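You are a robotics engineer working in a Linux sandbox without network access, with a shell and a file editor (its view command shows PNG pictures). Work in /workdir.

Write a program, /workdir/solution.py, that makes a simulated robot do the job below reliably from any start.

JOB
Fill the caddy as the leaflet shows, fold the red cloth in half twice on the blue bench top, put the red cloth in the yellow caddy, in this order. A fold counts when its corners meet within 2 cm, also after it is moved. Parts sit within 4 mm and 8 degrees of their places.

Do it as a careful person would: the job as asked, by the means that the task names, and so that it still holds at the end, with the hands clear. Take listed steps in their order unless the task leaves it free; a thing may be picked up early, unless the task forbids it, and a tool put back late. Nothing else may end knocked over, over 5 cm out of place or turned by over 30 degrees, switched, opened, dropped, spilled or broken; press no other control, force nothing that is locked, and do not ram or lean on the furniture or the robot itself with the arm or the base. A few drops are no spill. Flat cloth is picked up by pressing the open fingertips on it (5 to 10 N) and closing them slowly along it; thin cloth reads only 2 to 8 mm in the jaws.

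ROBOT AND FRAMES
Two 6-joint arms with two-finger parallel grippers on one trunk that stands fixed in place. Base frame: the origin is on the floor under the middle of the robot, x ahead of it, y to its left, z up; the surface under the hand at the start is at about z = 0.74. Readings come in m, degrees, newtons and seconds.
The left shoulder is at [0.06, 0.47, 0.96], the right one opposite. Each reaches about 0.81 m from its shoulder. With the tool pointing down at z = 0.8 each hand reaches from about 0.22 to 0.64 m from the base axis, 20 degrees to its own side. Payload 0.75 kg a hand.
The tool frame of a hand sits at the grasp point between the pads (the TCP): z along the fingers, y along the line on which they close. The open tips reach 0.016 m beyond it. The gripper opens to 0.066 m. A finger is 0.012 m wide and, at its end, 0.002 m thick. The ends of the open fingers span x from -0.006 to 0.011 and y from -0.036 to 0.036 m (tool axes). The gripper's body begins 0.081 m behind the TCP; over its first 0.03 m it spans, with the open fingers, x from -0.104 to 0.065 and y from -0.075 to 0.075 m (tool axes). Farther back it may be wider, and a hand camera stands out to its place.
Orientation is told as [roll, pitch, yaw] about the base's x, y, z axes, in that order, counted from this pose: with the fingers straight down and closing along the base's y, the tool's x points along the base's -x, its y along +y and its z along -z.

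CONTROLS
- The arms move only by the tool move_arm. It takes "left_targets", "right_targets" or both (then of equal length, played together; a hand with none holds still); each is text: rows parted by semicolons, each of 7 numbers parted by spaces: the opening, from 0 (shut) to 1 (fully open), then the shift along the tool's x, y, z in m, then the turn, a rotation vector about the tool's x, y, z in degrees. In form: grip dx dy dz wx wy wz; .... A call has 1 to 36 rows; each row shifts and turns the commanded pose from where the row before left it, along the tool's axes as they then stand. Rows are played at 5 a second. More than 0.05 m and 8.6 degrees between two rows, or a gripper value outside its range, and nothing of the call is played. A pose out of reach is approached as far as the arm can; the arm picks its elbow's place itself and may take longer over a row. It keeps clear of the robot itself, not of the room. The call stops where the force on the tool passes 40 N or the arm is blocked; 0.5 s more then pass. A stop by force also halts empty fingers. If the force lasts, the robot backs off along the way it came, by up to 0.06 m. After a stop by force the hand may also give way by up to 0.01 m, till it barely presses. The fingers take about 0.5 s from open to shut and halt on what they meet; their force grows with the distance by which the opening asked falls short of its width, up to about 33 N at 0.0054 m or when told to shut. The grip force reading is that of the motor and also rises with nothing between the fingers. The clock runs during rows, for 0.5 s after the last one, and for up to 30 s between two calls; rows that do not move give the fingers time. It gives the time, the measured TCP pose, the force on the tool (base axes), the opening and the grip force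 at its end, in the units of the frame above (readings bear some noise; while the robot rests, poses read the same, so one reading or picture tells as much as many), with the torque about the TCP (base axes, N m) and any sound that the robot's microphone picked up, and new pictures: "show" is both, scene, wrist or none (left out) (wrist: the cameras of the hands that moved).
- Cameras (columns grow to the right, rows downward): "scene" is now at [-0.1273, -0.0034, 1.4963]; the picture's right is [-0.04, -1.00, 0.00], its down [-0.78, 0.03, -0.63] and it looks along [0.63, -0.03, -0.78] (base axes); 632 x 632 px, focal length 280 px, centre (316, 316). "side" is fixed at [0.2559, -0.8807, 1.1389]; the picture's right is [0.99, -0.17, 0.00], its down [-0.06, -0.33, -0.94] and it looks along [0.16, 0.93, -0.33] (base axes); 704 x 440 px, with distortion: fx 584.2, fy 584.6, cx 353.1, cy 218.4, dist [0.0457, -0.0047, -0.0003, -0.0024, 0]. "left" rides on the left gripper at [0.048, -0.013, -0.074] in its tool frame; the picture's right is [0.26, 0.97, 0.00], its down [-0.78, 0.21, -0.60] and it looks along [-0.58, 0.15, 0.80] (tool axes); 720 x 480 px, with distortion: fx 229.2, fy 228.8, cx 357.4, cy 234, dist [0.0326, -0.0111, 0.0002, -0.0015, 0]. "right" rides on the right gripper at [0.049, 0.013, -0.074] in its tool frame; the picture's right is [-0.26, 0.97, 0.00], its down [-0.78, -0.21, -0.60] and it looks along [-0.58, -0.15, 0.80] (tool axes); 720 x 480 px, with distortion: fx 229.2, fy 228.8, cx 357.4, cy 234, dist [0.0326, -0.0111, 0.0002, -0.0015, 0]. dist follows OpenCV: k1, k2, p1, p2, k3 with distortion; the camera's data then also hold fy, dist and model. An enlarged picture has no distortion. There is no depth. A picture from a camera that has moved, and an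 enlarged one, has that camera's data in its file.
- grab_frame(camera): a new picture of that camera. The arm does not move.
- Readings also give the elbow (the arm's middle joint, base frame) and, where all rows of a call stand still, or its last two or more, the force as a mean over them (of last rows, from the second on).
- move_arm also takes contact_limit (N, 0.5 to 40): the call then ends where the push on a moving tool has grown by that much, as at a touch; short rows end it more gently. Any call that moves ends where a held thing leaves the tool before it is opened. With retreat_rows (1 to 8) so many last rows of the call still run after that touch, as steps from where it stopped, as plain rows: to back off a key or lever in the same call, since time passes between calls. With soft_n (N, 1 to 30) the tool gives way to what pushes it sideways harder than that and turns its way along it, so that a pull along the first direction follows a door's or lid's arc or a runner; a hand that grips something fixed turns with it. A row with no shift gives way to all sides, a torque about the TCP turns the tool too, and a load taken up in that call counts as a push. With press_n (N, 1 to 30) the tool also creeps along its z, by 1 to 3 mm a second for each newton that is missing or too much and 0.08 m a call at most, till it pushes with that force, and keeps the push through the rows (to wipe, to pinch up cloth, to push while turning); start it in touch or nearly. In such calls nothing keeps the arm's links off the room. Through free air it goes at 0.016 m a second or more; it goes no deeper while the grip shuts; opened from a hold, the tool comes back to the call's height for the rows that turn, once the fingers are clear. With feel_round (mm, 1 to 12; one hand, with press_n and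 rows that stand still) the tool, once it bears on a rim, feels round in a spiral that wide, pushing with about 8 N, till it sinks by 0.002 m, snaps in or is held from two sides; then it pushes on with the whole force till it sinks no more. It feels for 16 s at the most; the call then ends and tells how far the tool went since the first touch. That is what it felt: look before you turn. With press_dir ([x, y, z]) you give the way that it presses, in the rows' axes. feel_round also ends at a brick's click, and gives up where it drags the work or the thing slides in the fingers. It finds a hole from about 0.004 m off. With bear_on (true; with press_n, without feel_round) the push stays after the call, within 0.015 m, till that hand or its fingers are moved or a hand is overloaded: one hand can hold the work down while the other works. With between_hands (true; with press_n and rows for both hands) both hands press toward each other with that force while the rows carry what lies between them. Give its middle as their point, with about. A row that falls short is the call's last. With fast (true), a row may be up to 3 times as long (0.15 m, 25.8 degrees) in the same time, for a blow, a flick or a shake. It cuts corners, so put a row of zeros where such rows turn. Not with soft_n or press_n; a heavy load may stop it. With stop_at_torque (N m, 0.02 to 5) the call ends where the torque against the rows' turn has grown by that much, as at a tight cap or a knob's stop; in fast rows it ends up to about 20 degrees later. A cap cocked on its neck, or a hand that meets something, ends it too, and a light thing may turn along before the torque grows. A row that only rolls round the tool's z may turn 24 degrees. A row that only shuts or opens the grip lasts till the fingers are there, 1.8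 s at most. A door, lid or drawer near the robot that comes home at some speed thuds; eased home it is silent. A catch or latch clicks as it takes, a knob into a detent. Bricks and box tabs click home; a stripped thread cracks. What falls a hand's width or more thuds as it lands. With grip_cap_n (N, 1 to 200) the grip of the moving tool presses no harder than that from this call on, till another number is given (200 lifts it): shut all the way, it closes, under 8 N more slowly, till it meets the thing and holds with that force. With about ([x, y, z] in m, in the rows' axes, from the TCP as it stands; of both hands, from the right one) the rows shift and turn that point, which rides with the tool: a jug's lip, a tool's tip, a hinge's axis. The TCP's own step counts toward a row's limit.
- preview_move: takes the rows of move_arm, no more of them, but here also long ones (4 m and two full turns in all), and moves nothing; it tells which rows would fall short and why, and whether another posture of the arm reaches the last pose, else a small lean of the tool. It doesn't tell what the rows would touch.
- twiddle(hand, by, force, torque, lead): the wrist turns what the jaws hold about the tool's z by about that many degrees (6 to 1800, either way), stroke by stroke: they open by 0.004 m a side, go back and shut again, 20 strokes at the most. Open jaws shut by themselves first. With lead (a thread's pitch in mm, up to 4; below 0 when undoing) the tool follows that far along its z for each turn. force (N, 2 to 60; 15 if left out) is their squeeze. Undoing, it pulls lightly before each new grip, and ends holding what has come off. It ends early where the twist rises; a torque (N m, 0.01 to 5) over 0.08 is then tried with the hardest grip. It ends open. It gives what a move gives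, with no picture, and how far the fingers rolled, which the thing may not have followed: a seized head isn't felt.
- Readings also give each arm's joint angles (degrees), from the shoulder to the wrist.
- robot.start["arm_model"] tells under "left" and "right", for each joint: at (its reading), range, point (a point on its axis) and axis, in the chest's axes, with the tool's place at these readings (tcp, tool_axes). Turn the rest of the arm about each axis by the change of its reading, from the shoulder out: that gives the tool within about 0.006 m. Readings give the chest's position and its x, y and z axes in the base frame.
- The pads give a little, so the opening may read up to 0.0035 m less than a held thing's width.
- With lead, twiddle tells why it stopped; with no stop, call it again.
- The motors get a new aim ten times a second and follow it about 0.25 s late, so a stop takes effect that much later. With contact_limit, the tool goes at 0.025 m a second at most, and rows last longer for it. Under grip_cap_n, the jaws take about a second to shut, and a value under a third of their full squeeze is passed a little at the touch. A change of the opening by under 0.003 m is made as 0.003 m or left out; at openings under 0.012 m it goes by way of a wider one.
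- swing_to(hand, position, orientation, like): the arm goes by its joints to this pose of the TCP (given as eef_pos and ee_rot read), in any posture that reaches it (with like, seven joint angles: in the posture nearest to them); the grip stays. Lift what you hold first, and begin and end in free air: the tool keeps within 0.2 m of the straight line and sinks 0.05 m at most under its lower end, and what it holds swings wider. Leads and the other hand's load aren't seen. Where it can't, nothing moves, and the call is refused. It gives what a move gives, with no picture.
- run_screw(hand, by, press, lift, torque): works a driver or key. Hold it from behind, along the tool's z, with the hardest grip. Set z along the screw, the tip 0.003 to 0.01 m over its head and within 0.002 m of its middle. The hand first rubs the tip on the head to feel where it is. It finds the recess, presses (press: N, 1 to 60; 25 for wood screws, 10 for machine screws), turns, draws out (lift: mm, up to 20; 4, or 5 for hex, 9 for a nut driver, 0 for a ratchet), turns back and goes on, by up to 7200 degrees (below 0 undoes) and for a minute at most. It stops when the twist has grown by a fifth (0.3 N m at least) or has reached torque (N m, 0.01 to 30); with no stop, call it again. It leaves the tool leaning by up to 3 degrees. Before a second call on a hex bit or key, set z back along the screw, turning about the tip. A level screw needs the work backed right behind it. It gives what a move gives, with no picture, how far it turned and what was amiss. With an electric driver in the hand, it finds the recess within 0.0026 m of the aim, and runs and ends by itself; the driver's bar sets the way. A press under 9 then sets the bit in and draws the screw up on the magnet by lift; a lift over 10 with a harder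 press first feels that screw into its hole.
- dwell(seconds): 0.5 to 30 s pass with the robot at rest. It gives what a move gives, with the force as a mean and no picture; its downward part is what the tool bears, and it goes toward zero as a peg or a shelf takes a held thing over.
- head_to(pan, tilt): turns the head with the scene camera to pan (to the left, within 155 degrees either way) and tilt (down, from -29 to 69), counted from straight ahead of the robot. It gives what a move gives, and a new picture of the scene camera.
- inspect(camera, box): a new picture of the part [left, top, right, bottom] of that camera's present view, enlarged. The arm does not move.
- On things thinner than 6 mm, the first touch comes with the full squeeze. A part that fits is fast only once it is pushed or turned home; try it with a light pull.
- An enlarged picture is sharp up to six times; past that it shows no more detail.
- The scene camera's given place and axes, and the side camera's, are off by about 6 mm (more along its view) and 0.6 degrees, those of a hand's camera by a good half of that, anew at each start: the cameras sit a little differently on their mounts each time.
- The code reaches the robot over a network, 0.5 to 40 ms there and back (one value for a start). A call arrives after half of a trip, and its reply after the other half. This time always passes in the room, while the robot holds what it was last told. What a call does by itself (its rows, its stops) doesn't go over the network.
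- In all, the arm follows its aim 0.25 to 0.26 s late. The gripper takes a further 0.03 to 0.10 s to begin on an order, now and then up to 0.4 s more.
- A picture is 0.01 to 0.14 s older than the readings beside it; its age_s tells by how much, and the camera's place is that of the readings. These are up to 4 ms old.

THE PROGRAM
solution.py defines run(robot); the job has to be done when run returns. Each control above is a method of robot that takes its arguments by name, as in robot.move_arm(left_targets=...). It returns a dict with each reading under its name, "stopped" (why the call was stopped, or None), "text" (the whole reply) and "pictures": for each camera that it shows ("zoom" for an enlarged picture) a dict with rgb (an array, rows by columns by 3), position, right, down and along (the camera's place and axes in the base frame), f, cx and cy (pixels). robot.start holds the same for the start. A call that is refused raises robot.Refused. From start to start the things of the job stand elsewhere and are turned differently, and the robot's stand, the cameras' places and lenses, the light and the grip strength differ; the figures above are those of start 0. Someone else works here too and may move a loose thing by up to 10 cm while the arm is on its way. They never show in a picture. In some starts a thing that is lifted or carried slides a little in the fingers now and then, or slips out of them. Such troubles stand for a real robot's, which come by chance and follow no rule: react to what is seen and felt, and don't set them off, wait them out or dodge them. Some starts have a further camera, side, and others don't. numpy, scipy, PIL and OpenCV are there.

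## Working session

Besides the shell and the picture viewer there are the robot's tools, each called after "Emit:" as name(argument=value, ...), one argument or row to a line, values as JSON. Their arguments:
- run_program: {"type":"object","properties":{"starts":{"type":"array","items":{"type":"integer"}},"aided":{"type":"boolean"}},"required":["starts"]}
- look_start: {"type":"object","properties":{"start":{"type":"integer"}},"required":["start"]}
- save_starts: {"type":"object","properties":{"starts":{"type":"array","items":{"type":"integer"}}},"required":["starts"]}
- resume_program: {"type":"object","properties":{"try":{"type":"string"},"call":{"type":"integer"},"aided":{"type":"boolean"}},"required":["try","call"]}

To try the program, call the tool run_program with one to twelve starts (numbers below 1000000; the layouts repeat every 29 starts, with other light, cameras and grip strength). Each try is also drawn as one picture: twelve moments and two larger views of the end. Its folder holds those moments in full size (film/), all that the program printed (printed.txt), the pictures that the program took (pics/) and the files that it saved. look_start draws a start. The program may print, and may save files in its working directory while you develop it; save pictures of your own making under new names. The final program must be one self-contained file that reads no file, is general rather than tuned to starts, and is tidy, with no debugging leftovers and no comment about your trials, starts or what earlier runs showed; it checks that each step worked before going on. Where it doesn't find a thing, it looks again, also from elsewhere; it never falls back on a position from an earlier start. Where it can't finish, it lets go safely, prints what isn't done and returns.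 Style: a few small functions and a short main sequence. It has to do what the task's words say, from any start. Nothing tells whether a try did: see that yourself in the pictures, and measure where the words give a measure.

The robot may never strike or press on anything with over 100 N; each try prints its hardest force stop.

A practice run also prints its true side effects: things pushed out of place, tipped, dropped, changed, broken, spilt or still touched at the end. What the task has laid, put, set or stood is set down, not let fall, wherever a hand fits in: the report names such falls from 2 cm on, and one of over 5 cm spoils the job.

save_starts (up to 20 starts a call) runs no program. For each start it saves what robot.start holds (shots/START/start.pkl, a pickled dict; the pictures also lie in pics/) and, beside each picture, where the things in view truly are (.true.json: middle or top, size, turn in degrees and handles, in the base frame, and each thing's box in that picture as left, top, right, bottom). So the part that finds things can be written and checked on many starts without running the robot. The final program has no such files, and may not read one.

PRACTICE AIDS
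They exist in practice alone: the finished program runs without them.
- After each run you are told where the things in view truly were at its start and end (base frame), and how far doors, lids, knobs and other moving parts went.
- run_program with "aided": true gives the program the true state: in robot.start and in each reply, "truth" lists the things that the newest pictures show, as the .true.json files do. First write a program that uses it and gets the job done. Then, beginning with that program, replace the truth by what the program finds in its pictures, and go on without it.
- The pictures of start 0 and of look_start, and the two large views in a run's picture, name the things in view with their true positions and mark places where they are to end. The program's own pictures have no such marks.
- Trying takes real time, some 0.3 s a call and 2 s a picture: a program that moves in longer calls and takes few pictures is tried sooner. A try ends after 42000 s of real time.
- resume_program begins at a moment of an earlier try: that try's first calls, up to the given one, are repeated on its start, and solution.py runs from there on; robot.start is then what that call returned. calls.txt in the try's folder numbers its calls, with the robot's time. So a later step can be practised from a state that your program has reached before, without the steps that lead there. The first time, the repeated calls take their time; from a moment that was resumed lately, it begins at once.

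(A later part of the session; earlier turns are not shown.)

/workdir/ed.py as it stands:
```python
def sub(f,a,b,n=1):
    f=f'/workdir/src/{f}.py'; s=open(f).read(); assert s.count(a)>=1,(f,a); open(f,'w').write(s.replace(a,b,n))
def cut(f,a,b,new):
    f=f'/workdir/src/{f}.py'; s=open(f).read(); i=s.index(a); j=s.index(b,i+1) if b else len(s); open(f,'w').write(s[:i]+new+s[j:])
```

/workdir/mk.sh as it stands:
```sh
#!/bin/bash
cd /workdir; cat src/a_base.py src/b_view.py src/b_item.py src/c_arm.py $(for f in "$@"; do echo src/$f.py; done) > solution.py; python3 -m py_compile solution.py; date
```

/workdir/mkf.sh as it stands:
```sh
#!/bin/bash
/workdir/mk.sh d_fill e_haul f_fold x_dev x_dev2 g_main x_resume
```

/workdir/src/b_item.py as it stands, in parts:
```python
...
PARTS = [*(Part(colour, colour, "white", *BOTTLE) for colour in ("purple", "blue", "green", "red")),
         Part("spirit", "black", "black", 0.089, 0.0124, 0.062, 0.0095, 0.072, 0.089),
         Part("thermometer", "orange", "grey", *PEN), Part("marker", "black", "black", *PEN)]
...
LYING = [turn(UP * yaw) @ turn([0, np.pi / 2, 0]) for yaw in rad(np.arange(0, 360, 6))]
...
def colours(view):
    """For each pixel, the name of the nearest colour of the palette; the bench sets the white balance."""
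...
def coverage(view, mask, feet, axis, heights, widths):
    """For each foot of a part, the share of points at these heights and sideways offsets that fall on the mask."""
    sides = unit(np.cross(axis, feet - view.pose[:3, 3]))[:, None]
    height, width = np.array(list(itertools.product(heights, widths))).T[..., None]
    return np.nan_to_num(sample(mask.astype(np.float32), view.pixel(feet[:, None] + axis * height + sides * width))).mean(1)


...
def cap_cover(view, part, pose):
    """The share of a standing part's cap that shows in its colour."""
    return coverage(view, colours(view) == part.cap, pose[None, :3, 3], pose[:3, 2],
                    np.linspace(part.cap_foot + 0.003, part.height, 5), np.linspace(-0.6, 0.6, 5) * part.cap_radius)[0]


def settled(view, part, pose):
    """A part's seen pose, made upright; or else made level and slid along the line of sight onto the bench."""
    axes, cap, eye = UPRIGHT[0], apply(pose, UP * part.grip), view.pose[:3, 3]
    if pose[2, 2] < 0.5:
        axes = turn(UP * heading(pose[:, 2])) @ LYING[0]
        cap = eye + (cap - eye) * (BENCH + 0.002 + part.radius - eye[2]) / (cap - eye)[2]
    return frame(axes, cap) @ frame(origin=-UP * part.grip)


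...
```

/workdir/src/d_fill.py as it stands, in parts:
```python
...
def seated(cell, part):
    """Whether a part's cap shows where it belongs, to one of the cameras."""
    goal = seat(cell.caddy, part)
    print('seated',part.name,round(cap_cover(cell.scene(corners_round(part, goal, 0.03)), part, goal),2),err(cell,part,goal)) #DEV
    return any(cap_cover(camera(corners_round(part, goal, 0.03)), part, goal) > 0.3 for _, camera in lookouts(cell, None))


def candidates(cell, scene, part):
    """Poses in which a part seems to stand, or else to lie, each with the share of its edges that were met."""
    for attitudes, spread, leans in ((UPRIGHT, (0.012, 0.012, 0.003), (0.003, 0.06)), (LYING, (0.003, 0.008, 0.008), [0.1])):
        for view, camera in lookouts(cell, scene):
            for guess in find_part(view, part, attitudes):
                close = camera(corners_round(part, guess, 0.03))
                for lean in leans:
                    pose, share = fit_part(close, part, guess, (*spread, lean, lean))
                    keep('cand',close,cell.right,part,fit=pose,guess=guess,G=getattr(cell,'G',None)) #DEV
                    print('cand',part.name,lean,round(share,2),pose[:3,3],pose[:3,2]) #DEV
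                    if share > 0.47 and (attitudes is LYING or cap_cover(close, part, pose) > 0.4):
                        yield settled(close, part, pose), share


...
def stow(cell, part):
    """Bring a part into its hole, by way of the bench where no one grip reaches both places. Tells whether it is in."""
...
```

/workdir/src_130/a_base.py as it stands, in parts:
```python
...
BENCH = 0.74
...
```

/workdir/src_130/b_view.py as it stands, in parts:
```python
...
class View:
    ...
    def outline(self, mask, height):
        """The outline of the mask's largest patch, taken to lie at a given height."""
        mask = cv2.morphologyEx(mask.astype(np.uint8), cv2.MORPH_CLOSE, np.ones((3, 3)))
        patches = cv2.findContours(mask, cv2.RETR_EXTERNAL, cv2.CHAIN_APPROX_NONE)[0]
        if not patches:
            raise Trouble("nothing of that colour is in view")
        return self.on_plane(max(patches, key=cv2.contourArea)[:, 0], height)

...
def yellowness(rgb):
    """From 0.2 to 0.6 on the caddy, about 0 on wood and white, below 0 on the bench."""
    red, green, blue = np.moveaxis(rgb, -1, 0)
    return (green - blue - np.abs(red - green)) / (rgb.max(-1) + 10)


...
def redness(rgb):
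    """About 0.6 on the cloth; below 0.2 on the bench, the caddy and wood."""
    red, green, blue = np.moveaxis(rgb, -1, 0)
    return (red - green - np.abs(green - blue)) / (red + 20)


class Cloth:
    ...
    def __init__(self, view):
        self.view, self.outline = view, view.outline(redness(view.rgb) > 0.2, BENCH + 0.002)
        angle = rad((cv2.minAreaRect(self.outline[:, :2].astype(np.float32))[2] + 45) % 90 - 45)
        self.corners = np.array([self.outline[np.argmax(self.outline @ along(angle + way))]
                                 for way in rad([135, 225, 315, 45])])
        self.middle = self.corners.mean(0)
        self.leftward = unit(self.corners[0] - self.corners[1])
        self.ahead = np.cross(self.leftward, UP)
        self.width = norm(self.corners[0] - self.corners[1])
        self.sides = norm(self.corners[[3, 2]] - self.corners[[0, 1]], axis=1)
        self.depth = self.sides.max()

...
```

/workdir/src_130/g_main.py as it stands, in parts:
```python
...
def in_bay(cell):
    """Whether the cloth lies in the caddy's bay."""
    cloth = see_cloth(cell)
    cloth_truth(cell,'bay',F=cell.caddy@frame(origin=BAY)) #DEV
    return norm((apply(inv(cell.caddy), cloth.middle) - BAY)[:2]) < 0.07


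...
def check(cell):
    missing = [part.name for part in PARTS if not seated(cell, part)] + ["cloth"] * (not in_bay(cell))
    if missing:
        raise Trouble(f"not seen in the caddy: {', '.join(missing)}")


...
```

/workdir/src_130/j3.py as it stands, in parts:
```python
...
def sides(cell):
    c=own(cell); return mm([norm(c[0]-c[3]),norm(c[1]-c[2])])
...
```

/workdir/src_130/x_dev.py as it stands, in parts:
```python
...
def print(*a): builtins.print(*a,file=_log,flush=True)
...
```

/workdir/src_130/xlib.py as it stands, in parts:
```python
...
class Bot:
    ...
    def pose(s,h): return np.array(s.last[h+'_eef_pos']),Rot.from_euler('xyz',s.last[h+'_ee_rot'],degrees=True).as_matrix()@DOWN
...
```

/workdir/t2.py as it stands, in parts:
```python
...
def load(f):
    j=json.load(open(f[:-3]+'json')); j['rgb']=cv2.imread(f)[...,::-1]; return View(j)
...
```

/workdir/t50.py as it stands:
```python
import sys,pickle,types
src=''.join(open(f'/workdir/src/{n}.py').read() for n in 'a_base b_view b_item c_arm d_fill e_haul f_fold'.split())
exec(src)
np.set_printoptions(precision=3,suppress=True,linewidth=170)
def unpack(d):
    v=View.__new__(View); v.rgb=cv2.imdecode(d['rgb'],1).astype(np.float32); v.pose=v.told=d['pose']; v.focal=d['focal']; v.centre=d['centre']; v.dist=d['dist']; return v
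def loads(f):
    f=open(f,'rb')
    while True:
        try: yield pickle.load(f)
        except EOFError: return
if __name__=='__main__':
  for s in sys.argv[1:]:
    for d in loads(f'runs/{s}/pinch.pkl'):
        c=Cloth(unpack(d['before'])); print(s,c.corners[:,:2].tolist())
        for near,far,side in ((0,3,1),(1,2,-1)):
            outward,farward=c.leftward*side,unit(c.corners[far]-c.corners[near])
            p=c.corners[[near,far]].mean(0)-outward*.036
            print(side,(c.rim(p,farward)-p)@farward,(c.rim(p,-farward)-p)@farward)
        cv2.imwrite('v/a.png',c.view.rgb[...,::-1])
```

```bash
cd /workdir && cat > p3.py <<'E'
from ed import *
sub('b_item','''def settled(''','''def plausible(view, part, pose):
    """Whether the cap has its colour there, and a fallen part has bench, caddy or cloth on both sides."""
    ground = (colours(view) == "bench") | (yellowness(view.rgb) > 0.17) | (redness(view.rgb) > 0.2)
    beside = coverage(view, ground, pose[None, :3, 3], pose[:3, 2], np.linspace(-0.015, part.height + 0.015, 9),
                      np.array([-1, 1]) * (part.radius + 0.015))
    return cap_cover(view, part, pose) > 0.35 and (pose[2, 2] > 0.5 or beside[0] > 0.5)


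def settled(''')
sub('b_item',"The share of a standing part's cap","The share of a part's cap")
sub('d_fill','(attitudes is LYING or cap_cover(close, part, pose) > 0.4)','plausible(close, part, pose)')
sub('b_view','''        self.view, self.outline = view, view.outline(redness(view.rgb) > 0.2, BENCH + 0.002)
''','''        self.outline = view.outline(redness(view.rgb) > 0.2, BENCH + 0.002)
        self.view = view #DEV
''')
E
python3 p3.py; cat > t70.py <<'E'
from t50 import *
import collections
from multiprocessing import Pool
R=[r for r in pickle.load(open('cands.pkl','rb')) if r['e']<.02 and r['tilt']<45 and r['lean']<.1 and r['s']>.47]
def one(d):
    want={r['i'] for r in R if r['d']==d}
    return [(r['k'],round(float(cap_cover(unpack(r),[p for p in PARTS if p.name==r['k']][0],r['fit'])),2)) for i,r in enumerate(r for r in loads(d+'/d.pkl') if r['tag']=='cand') if i in want]
if __name__=='__main__':
    o=sum(Pool(2).map(one,sorted({r['d'] for r in R})),[])
    for p in PARTS: print(p.name,sorted(c for k,c in o if k==p.name)[:8])
E
python3 t70.py; grep -v '#DEV' src/f_fold.py | grep -n '\.view'; cat src/f_fold.py | grep -v '#DEV'
```

```text
purple [1.0, 1.0, 1.0, 1.0, 1.0, 1.0, 1.0, 1.0]
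blue [1.0, 1.0, 1.0, 1.0, 1.0, 1.0, 1.0, 1.0]
green [1.0, 1.0, 1.0, 1.0, 1.0, 1.0, 1.0, 1.0]
red [1.0, 1.0, 1.0, 1.0, 1.0, 1.0, 1.0, 1.0]
spirit [0.95, 0.96, 0.96, 0.98, 0.99, 1.0, 1.0, 1.0]
thermometer [0.37, 0.38, 0.48, 0.51, 0.52, 0.52, 0.52, 0.56]
marker [0.74, 0.8, 0.8, 0.81, 0.91, 0.92, 0.92, 0.92]
# ---------------------------------------------------------------- handling the cloth

EX, EY = np.eye(3)[:2]
CREASE = 0.023                      # how much cloth stands above the fingertips in a pinch
CLEARANCE = 0.0105                  # between the bench's edge and fingertips that grip what hangs over it


def box_round(points, margin):
    return list(itertools.product(*zip(np.min(points, 0) - margin, np.max(points, 0) + margin)))


def see_cloth(cell):
    """The cloth in an enlarged scene picture, with the arms aside."""
    cell.clear()
    view = cell.scene(box_round(Cloth(cell.turn_head(20)).outline, 0.04))
    return Cloth(view)


def hover(arm, pose, cloth):
    """Go over a pose on the cloth, and measure the hand's place on the cloth's outline."""
    arm.swing(arm.eased(shifted(pose, UP * 0.13)))
    arm.jaws(1)
    view = arm.look()
    eye, information, met = cloth.fit(view)
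    if met.sum() >= 25 and norm(gap(view.pose, eye)[:3]) < 0.025:
        arm.doubt[[12, 13], [12, 13]] += 0.003 ** 2
        arm.learn_eye(eye, information)
    elif not cloth.shows(view):
        raise Trouble("the cloth isn't where it was")


def align(arm, pose, cloth, point, *ways):
    """Look closely at the cloth's sides that lie these ways from a point on it, with the hand turned as in
    the pose, and correct the arm's place by them."""
    rims = np.array([cloth.rim(point, way) for way in ways])
    over = arm.eased(frame(pose[:3, :3], rims.mean(0) + UP * 0.06) @ frame(origin=(-0.035, 0, 0)) @ inv(TIP))
    arm.swing(arm.eased(shifted(over, UP * 0.07)))
    arm.jaws(0)
    arm.move(over)
    seen = Cloth(arm.look(box_round(rims, np.array([0.04, 0.04, 0]))))
    shift = sum(rim - seen.rim(rim - way * 0.022, way) for rim, way in zip(rims, ways))
    if norm(shift) > 0.02:
        raise Trouble("the cloth isn't where it was")
    arm.errors = arm.errors + np.r_[np.zeros(12), shift, 0]
    arm.jaws(1)


def rise(arm):
    """Take the push off the bench and go up."""
    arm.cell.play({arm: [(shifted(arm.aim, UP * lift), arm.grip) for lift in (0.02, 0.04)]})
    arm.move(arm.eased(shifted(arm.hand(), UP * 0.1)))


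def slide(arm, cloth, start, *goals):
    """Press the open fingertips on the cloth and slide it along the bench."""
    hover(arm, start, cloth)
    arm.press(start, 4)
    arm.move(*goals, step=0.015, press_n=7)
    rise(arm)


def clench(cell, arms):
    """Shut the fingers on cloth; where they halt with a weak grip, shut them anew."""
    cell.play({arm: [(arm.aim, 0)] for arm in arms}, grip_cap_n=200)
    for slack in (0.03, 0.05, 0.015, 0.08):
        weak = [arm for arm in arms if arm.reading("gripper_force") < 14]
        if weak:
            cell.play({arm: [(arm.aim, arm.reading("finger_gap") / 0.066 + slack), (arm.aim, 0)] for arm in weak})


def slip_out(arm, way):
    """Let go of cloth that lies on the lower finger: that one stays, then slides out along a way."""
    across = arm.hand()[:3, 1] * np.sign(arm.hand()[2, 1])
    arm.cell.play({arm: [(shifted(arm.aim, across * 0.033 * x), x) for x in (0.2, 0.3, 0.4)]})
    hand = arm.hand()
    arm.move(*(arm.eased(shifted(hand, way * out + UP * up)) for out, up in ((0.035, 0.004), (0.055, 0.03), (0.06, 0.12))),
             step=0.015)


# ---------------------------------------------------------------- the first fold

def pinch_pose(arm, point, yaw, most):
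    """The pose for a pinch that leans no more than the arm needs; None if that is more than `most` degrees."""
    poses = (tip_pose(point, yaw, tilt) for tilt in rad(np.arange(6, most, 2)))
    return next((pose for pose in poses if arm.stretch(pose) < 0.572), None)


def right_limit(cell):
    """The y to which the cloth is brought for the right hand, which has to stay clear of the filled caddy."""
    tall = max(seat(cell.caddy, part)[1, 3] for part in PARTS)
    return max(0.0, caddy_corners(cell.caddy)[:, 1].max() + 0.04, tall + 0.13)


def fold_place(cell, cloth):
    """Where the middle of the cloth is to lie, so that both hands reach it."""
    return np.array([np.clip(cloth.middle[0] - 0.02, 0.395, 0.41), right_limit(cell) + cloth.width / 2, BENCH + 0.001])


def draw_near(cell, cloth):
    """Slide the flat cloth by its right edge to where the right hand reaches it."""
    start = cloth.rim(cloth.middle, -cloth.leftward) + cloth.leftward * 0.03 - UP * 0.001
    goal = fold_place(cell, cloth) - EY * (cloth.width / 2 - 0.03)
    slide(cell.left, cloth, tip_pose(start, heading(-cloth.leftward)), tip_pose(goal, -np.pi / 2))


def middle_poses(cell, cloth, most):
    """For each hand, its pose for a pinch at its end of the cloth's middle line; None if out of reach."""
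    poses = {}
    for arm, near, far, side in ((cell.left, 0, 3, 1), (cell.right, 1, 2, -1)):
        outward, farward = cloth.leftward * side, unit(cloth.corners[far] - cloth.corners[near])
        point = cloth.corners[[near, far]].mean(0) - outward * 0.036
        point = (cloth.rim(point, farward) + cloth.rim(point, -farward)) / 2
        poses[arm] = pinch_pose(arm, cloth.rim(point, outward) - outward * 0.01 - UP * 0.001, heading(-outward), most)
    return poses


def nip(cell, poses):
    """Press the open fingertips on the cloth and close them slowly along it."""
    light = {}
    for arm, pose in poses.items():
        arm.jaws(0.85, grip_cap_n=200)
        light[arm] = arm.press(pose, 8)
    cell.play({arm: [(shifted(arm.aim, -UP * 0.0002 * (i % 2)), x) for i, x in enumerate(np.linspace(0.785, 0.18, 10))]
               for arm in poses})
    cell.play({arm: [(light[arm], 0.18), (shifted(light[arm], UP * 0.0005), 0.18)] for arm in poses})
    clench(cell, poses)


def pinched_evenly(cell, cloth, depth):
    """Whether both hands hold cloth, and have drawn the near corners in by no more than a finger's travel."""
    view = cell.scene(box_round(cloth.outline, 0.04))
    drawn = [(cloth.corner(near, view) - cloth.corners[3 - near]) @ cloth.ahead + depth for near in (0, 1)]
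    return max(drawn) < 0.034 and min(arm.reading("finger_gap") for arm in cell.arms) >= 0.0017


def smooth(cell, depth):
    """Undo the pinch: the fingers open along the cloth, and a ridge that is left is drawn out by the far half."""
    cell.play({arm: [(shifted(arm.loaded(arm.aim, -UP * 6), UP * 0.0002 * (i % 2)), x)
                     for i, x in enumerate(np.linspace(0, 1, 12))] for arm in cell.arms})
    for arm in cell.arms:
        rise(arm)
    cloth = see_cloth(cell)
    ridge = depth - cloth.sides.min()
    if ridge > 0.012:
        point = cloth.middle + cloth.ahead * 0.075 + cloth.leftward * 0.06 * np.sign(cloth.sides[1] - cloth.sides[0])
        arm, way = min(cell.arms, key=lambda arm: norm(point - arm.shoulder)), cloth.ahead * (ridge + 0.012)
        goal = arm.eased(tip_pose(point + way, heading(way)))
        slide(arm, cloth, shifted(goal, -way), goal)


def lay_in_half(cell, cloth, poses):
    """Lift the cloth by its middle line, so that it hangs in two halves, and draw it over the bench toward the robot."""
    left, right = ((pose @ TIP)[:3, 3] for pose in poses.values())
    start = frame(turn(UP * heading(np.cross(left - right, UP))), (left + right) / 2)
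    half = cloth.depth / 2
    hang, goal = half - CREASE, frame(origin=(0.335, *fold_place(cell, cloth)[1:]))
    rolls = {cell.left: rad(30), cell.right: rad(45)}

    def go(*stops):
        cell.move({arm: [arm.eased(line @ nudge([x, 0, z, 0, -rolls[arm] * roll, 0]) @ inv(start) @ poses[arm])
                         for line, x, z, roll in stops] for arm in poses}, step=0.02)

    for height in (0.02, half / 2, half + 0.02):
        go((start, 0, height, 0))
    for x, roll in ((0.085, 0), (0.145, 0.55), (0.2, 1)):
        go((goal, x, half + 0.02, roll))
    go(*((goal, x, hang * height, roll) for x, height, roll in
         ((0.2, 1.08, 1), (0.165, 0.94, 1), (0.125, 0.82, 0.8), (0.088, 0.63, 0.65), (0.054, 0.41, 0.5),
          (0.024, 0.2, 0.4), (0, 0.063, 0.33))))
    cell.play({arm: [(arm.aim, 0.25), (arm.aim, 0.45)] for arm in poses})
    go((goal, -0.04, 0.012, 0.33), (goal, -0.045, 0.04, 0.33), (goal, -0.04, 0.13, 0.33))


def first_fold(cell, depth):
    """Fold the far half of the cloth, which is that deep, on the near half."""
    most = 23
    for _ in range(8):
        cloth = see_cloth(cell)
        poses = middle_poses(cell, cloth, most)
        if any(pose is None for pose in poses.values()):
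            draw_near(cell, cloth)
            most += 10
            continue
        for arm, pose in poses.items():
            hover(arm, pose, cloth)
        nip(cell, poses)
        if pinched_evenly(cell, cloth, depth):
            return lay_in_half(cell, cloth, poses)
        smooth(cell, depth)
    raise Trouble("the fingers don't get hold of the cloth's middle")


# ---------------------------------------------------------------- gripping the cloth at the bench's edge

# Where and how the left hand grips: its x on the bench's edge and its yaw and roll; how far the cloth hangs over; the
# left and right corner of its open side, and how far ahead of that side the grip is; from where the lower finger comes in;
# the least thickness of all the layers.
EdgeGrip = collections.namedtuple("EdgeGrip", "x yaw roll overhang corners inset outward least")
END_GRIP = EdgeGrip(0.39, 0, rad(-38), 0.034, (3, 2), -0.06, (0, 0.033, 0), 0.0018)
CORNER_GRIP = EdgeGrip(0.375, rad(45), rad(-57), 0.038, (0, 1), 0.028, (-0.052, 0.019, 0), 0.003)


class Brink:
    """The bench's left edge, over which the folded cloth is slid so that a finger gets under it."""

    def __init__(self, cell, grip):
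        """Measure the cloth while it lies flat; find the edge, and feel for it with the hand turned as it will grip."""
        self.cell, self.arm, self.grip, cloth = cell, cell.left, grip, see_cloth(cell)
        self.axes = tip_pose(np.zeros(3), grip.yaw, 0, grip.roll)[:3, :3]
        left, right = map(cloth.corner, grip.corners)
        self.length = norm(left - right)
        self.offset = inv(self.anchor(cloth)) @ on_bench(left, heading(left - right) - np.pi / 2)
        xs, start = np.arange(grip.x - 0.06, grip.x + 0.1, 0.004), cloth.outline[:, 1].max()
        ys = find_brink(cell.scene(), xs, np.arange(start - 0.06, 1.1, 0.001)) + np.arange(-0.03, 0.03, 0.001)
        self.y = find_brink(cell.scene([(xs[0], ys[0], BENCH), (xs[-1], ys[-1], BENCH)]), xs, ys)
        self.errors = self.feel()

    def anchor(self, cloth):
        """What hangs over droops, so the cloth's place is measured at its right corner."""
        return cloth.side_frame(self.grip.corners[1], self.length - 0.05)

    def feel(self):
        """Touch the bench's top and its side with shut fingers. Gives the arm's errors there."""
        arm, x = self.arm, self.grip.x
        top, side = (frame(self.axes, point - way * (np.abs(way @ self.axes[:, :2]) @ [0.006, 0.002])) @ inv(TIP)
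                     for way, point in ((-UP, (x, self.y - 0.025, BENCH)), (-EY, (x, self.y, BENCH - 0.012))))
        arm.swing(arm.eased(shifted(top, UP * 0.1)))
        arm.jaws(0)
        arm.doubt[[13, 14], [13, 14]] += 0.005 ** 2
        self.cell.play({arm: [(arm.press(top, 4), 0)]})
        arm.move(shifted(top, UP * 0.02), shifted(side, EY * 0.021 + UP * 0.032), step=0.02)
        try:
            arm.move(shifted(side, EY * 0.021), step=0.01)
        except Trouble:
            arm.errors[13] -= 0.012     # the fingers have come down on the top
            raise
        self.cell.play({arm: [(shifted(arm.press(side, 2, -EY), EY * 0.012), 0)]})
        arm.move(arm.eased(shifted(side, EY * 0.012 + UP * 0.12)), step=0.02)
        arm.jaws(1)
        return arm.errors

    def slide_out(self):
        """Slide the cloth till its left side hangs over. Gives the cloth and a frame at its left corner."""
        goal = on_bench((self.grip.x - self.grip.inset, self.y + self.grip.overhang))
        for slack in np.linspace(1, 1.8, 5):
            cloth = see_cloth(self.cell)
            corner = self.anchor(cloth) @ self.offset
            miss = gap(corner, goal)[[0, 1, 5]]
            if np.all(np.abs(miss) / (0.02, 0.004, rad(4)) < slack):
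                return cloth, corner
            lead = self.grip.overhang + 0.03 if miss[1] > 0 else self.length - 0.04     # pushed cloth would buckle
            touch = tip_pose((apply(inv(corner), cloth.middle)[0], -lead, 0.003), -np.pi / 2)
            slide(self.arm, cloth, corner @ touch, shifted(goal @ touch, EY * 0.0025 * np.sign(miss[1])))
        raise Trouble("the cloth doesn't slide to the bench's edge")

    def tab(self, corner):
        """How much of the overhanging cloth comes between the fingers."""
        return apply(corner, EX * self.grip.inset)[1] - self.y - CLEARANCE

    def take(self, cloth, corner):
        """Grip all the overhanging layers from above and below. The lower finger rises as the jaws close,
        and keeps off the bench while it could catch under its top."""
        arm, inset, outward = self.arm, self.grip.inset, corner[:3, :3] @ self.grip.outward
        shut = corner @ frame(self.axes, (inset, -self.tab(corner), 0)) @ inv(TIP)

        def opened(back, height, opening):
            lower = outward * back + UP * height + EY * np.interp(height, (-0.028, -0.02), (0.0045, 0))
            return shifted(shut, lower + shut[:3, 1] * np.sign(shut[2, 1]) * opening / 2)

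        arm.errors, under = self.errors, 0.015 - 0.066 * abs(shut[2, 1])
        align(arm, shut, cloth, apply(corner, (inset, -self.grip.overhang - 0.025, 0.002)), -corner[:3, 0] * np.sign(inset))
        arm.move(arm.eased(opened(1, 0.03, 0.066)), arm.eased(opened(1, under, 0.066)), step=0.02)
        try:
            arm.move(opened(0, under, 0.066), step=0.015)
            arm.settle(opened(0, under, 0.066), 0.002, 2)
            stages = np.linspace((under, 0.066), (0.002, 0.016), 9)[1:]
            self.cell.play({arm: list(zip(arm.aims([opened(0, *stage) for stage in stages]), stages[:, 1] / 0.066))})
            clench(self.cell, [arm])
            if arm.reading("finger_gap") < self.grip.least:
                raise Trouble("the fingers haven't got all the layers of the cloth")
        except Trouble:
            arm.grip = 1
            arm.move(opened(0, under, 0.066), *(arm.eased(opened(1, height, 0.066)) for height in (under, 0.03)), step=0.015)
            raise


# ---------------------------------------------------------------- the second fold

def second_fold(cell, brink):
    """Take the left end of the once folded cloth by its faces and lay it over on the right end."""
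    arm, inset, length, (cloth, strip) = cell.left, brink.grip.inset, brink.length, brink.slide_out()
    radius = length / 2 - brink.tab(strip)

    def over(across, height, roll, drift=np.zeros(3)):
        point = (inset, -length / 2 - across * radius, height * radius)
        return arm.eased(shifted(strip @ tip_pose(point, 0, 0, rad(roll)), drift))

    def moved():
        return cloth.corner(1, cell.scene(box_round(cloth.corners[1:2], 0.05))) - cloth.corner(1)

    align(arm, over(1, 0, 45), cloth, apply(strip, (-0.035, 0.035 - length, 0.002)), strip[:3, 0], -strip[:3, 1])
    landing = arm.errors
    arm.move(shifted(arm.hand(), UP * 0.07))
    brink.take(cloth, strip)
    drawn_in = moved() * [-1, 1, 0]     # by the closing fingers
    arm.move(over(-0.97, 0.08, -38), over(-0.88, 0.22, -38), over(-0.6, 0.42, -20), over(-0.3, 0.48, 5), over(0, 0.48, 30), step=0.02)
    arm.errors = landing
    arm.move(over(0.3, 0.44, 45), over(0.55, 0.38, 45), over(0.75, 0.3, 45), step=0.02)
    drift, offset = moved(), drawn_in * (norm(drawn_in) > 0.004) + strip[:3, :3] @ [0.003, 0.0025, 0]
    for across, height in ((0.88, 0.22), (0.96, 0.16), (1, 0.09), (1, 0.09)):
        arm.move(over(across, height, 45, drift + offset), step=0.015)
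        drift += strip[:3, 1] * (strip[:3, 1] @ (moved() - drift))     # the lower half may be pulled along
    arm.settle(over(1, 0.09, 45, drift + offset), 0.002, 2)
    slip_out(arm, -strip[:3, 1])


# ---------------------------------------------------------------- putting the cloth in the caddy

def turn_cloth(cell):
    """Turn the twice folded cloth round on the spot, so that its open corner becomes the near left one."""
    cloth = see_cloth(cell)
    middle = cloth.middle + UP * 0.003
    slide(cell.left, cloth, tip_pose(middle, heading(cloth.leftward)),
          *(tip_pose((0.42, *middle[1:]), yaw) for yaw in (0, -np.pi / 2)))


def lay_in(cell, brink, errors):
    """Lift the folded cloth by its open corner, let it hang, and lay it out in the bay, where the arm has these errors."""
    arm, (cloth, packet) = cell.left, brink.slide_out()
    size = np.array([cloth.depth, -brink.length, 0])
    brink.take(cloth, packet)
    held = inv(packet) @ arm.hand() @ TIP
    way, length = unit((size - held[:3, 3]) * [1, 1, 0]), norm((size - held[:3, 3])[:2]) - 0.008

    def over(corner, onward, height, lean=-29):
        axes = turn(np.cross(way, UP) * rad(lean)) @ held[:3, :3]
        return arm.eased(corner @ frame(axes, held[:3, 3] * [1, 1, 0] + (way * onward + UP * height) * length) @ inv(TIP))

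    arm.move(*(over(packet, *stop) for stop in ((0, 0.05, 0), (0.085, 0.25, -5), (0.25, 0.55, -13), (0.47, 0.8, -20),
                                                 (0.68, 0.97, -26), (0.76, 1.2))), step=0.02)
    overview(cell)
    arm.errors = errors
    place = cell.caddy @ frame(origin=BAY + (0.009, -0.006, 0) - size / 2)
    arm.move(shifted(over(packet, 0.76, 1.55), -EY * 0.1), over(place, 0.3, 1.55), over(place, 0.8, 1.45),
             over(place, 0.82, 1.1))
    arm.move(*(over(place, onward, height) for onward, height in
               ((0.8, 0.98), (0.72, 0.9), (0.55, 0.72), (0.33, 0.5), (0.13, 0.27), (0, 0.07))), step=0.015)
    slip_out(arm, -place[:3, :3] @ way)
```

```bash
cd /workdir && python3 - <<'E'
from ed import *
sub('b_item','cap_cover(view, part, pose) > 0.35','cap_cover(view, part, pose) > 0.22')
sub('g_main','''    missing = [part.name for part in PARTS if not seated(cell, part)] + ["cloth"] * (not in_bay(cell))
''','''    """Look it all over; a part that has left its hole is put back."""
    missing = [part.name for part in PARTS if not (seated(cell, part) or stow(cell, part))] + ["cloth"] * (not in_bay(cell))
''')
E
./mkf.sh; cat sm.py
```

```text
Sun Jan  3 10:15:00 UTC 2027
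# sm.py run: one summary per try
import sys,glob,re
for d in sorted(glob.glob(f'runs/{sys.argv[1]}_*'),key=lambda d:int(d.split('start')[1])):
    L=open(d+'/log.txt').read().split('\n'); k=int(d.split('start')[1]); o=[]; last=None; hauls=0
    for l in L:
        if l.startswith('C '): last=l
        S=lambda: re.search(r' S (\d+)',last)[1]
        if l.startswith('stood'): o.append('~'+l.split()[1][:2]+l.split()[-1][:-1])
        elif l.startswith('felt-in'): o.append('%'+l.split()[1][:2]+('+' if float(l.split()[2])<12 else '-'))
        elif l.startswith('SAVE fill'): o.append('FILL@%d'%float(l.split()[2]))
        elif l.startswith('Q '): o.append('Q'+'/'.join(re.findall(r'=(-?\d+)',l)))
        elif l.startswith('SAVE fold1'): o.append('f1:'+'/'.join(re.search(r'pairs (\d+) (\d+)',last).groups()))
        elif l.startswith('F fold2'): o.append('d'+re.search(r' d (\[.*?\])',l)[1].replace(' ',''))
        elif l.startswith('SAVE fold '): o.append('f2:'+S())
        elif l.startswith('haul '): o.append('h')
        elif l.startswith('brink') and 'f2' in ''.join(o): o.append('turn:'+S())
        elif l.startswith(('C hang','C laid','C in')): o.append(l.split()[1]+':'+S())
        elif l.startswith('C bay'): o.append('bay:'+S()+re.search(r"'inF', (\[.*?\])",l.split("'inF', ")[0]+"'inF', "+'[0]')[1][:0])
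        elif l.startswith('STOP') and 'sank' not in l: o.append('{'+l[5:45]+'}')
        elif 'trying again' in l: o.append('<'+l.split(';')[0][4:50]+'>')
        elif l.startswith(('Stopped','The job')): o.append(l.split('. Not')[0][:70])
    print(k,'L%d'%(k%29),re.sub(r'( h\b)+',lambda m:' %dh'%(len(m[0])//2),' '.join(o)))
```

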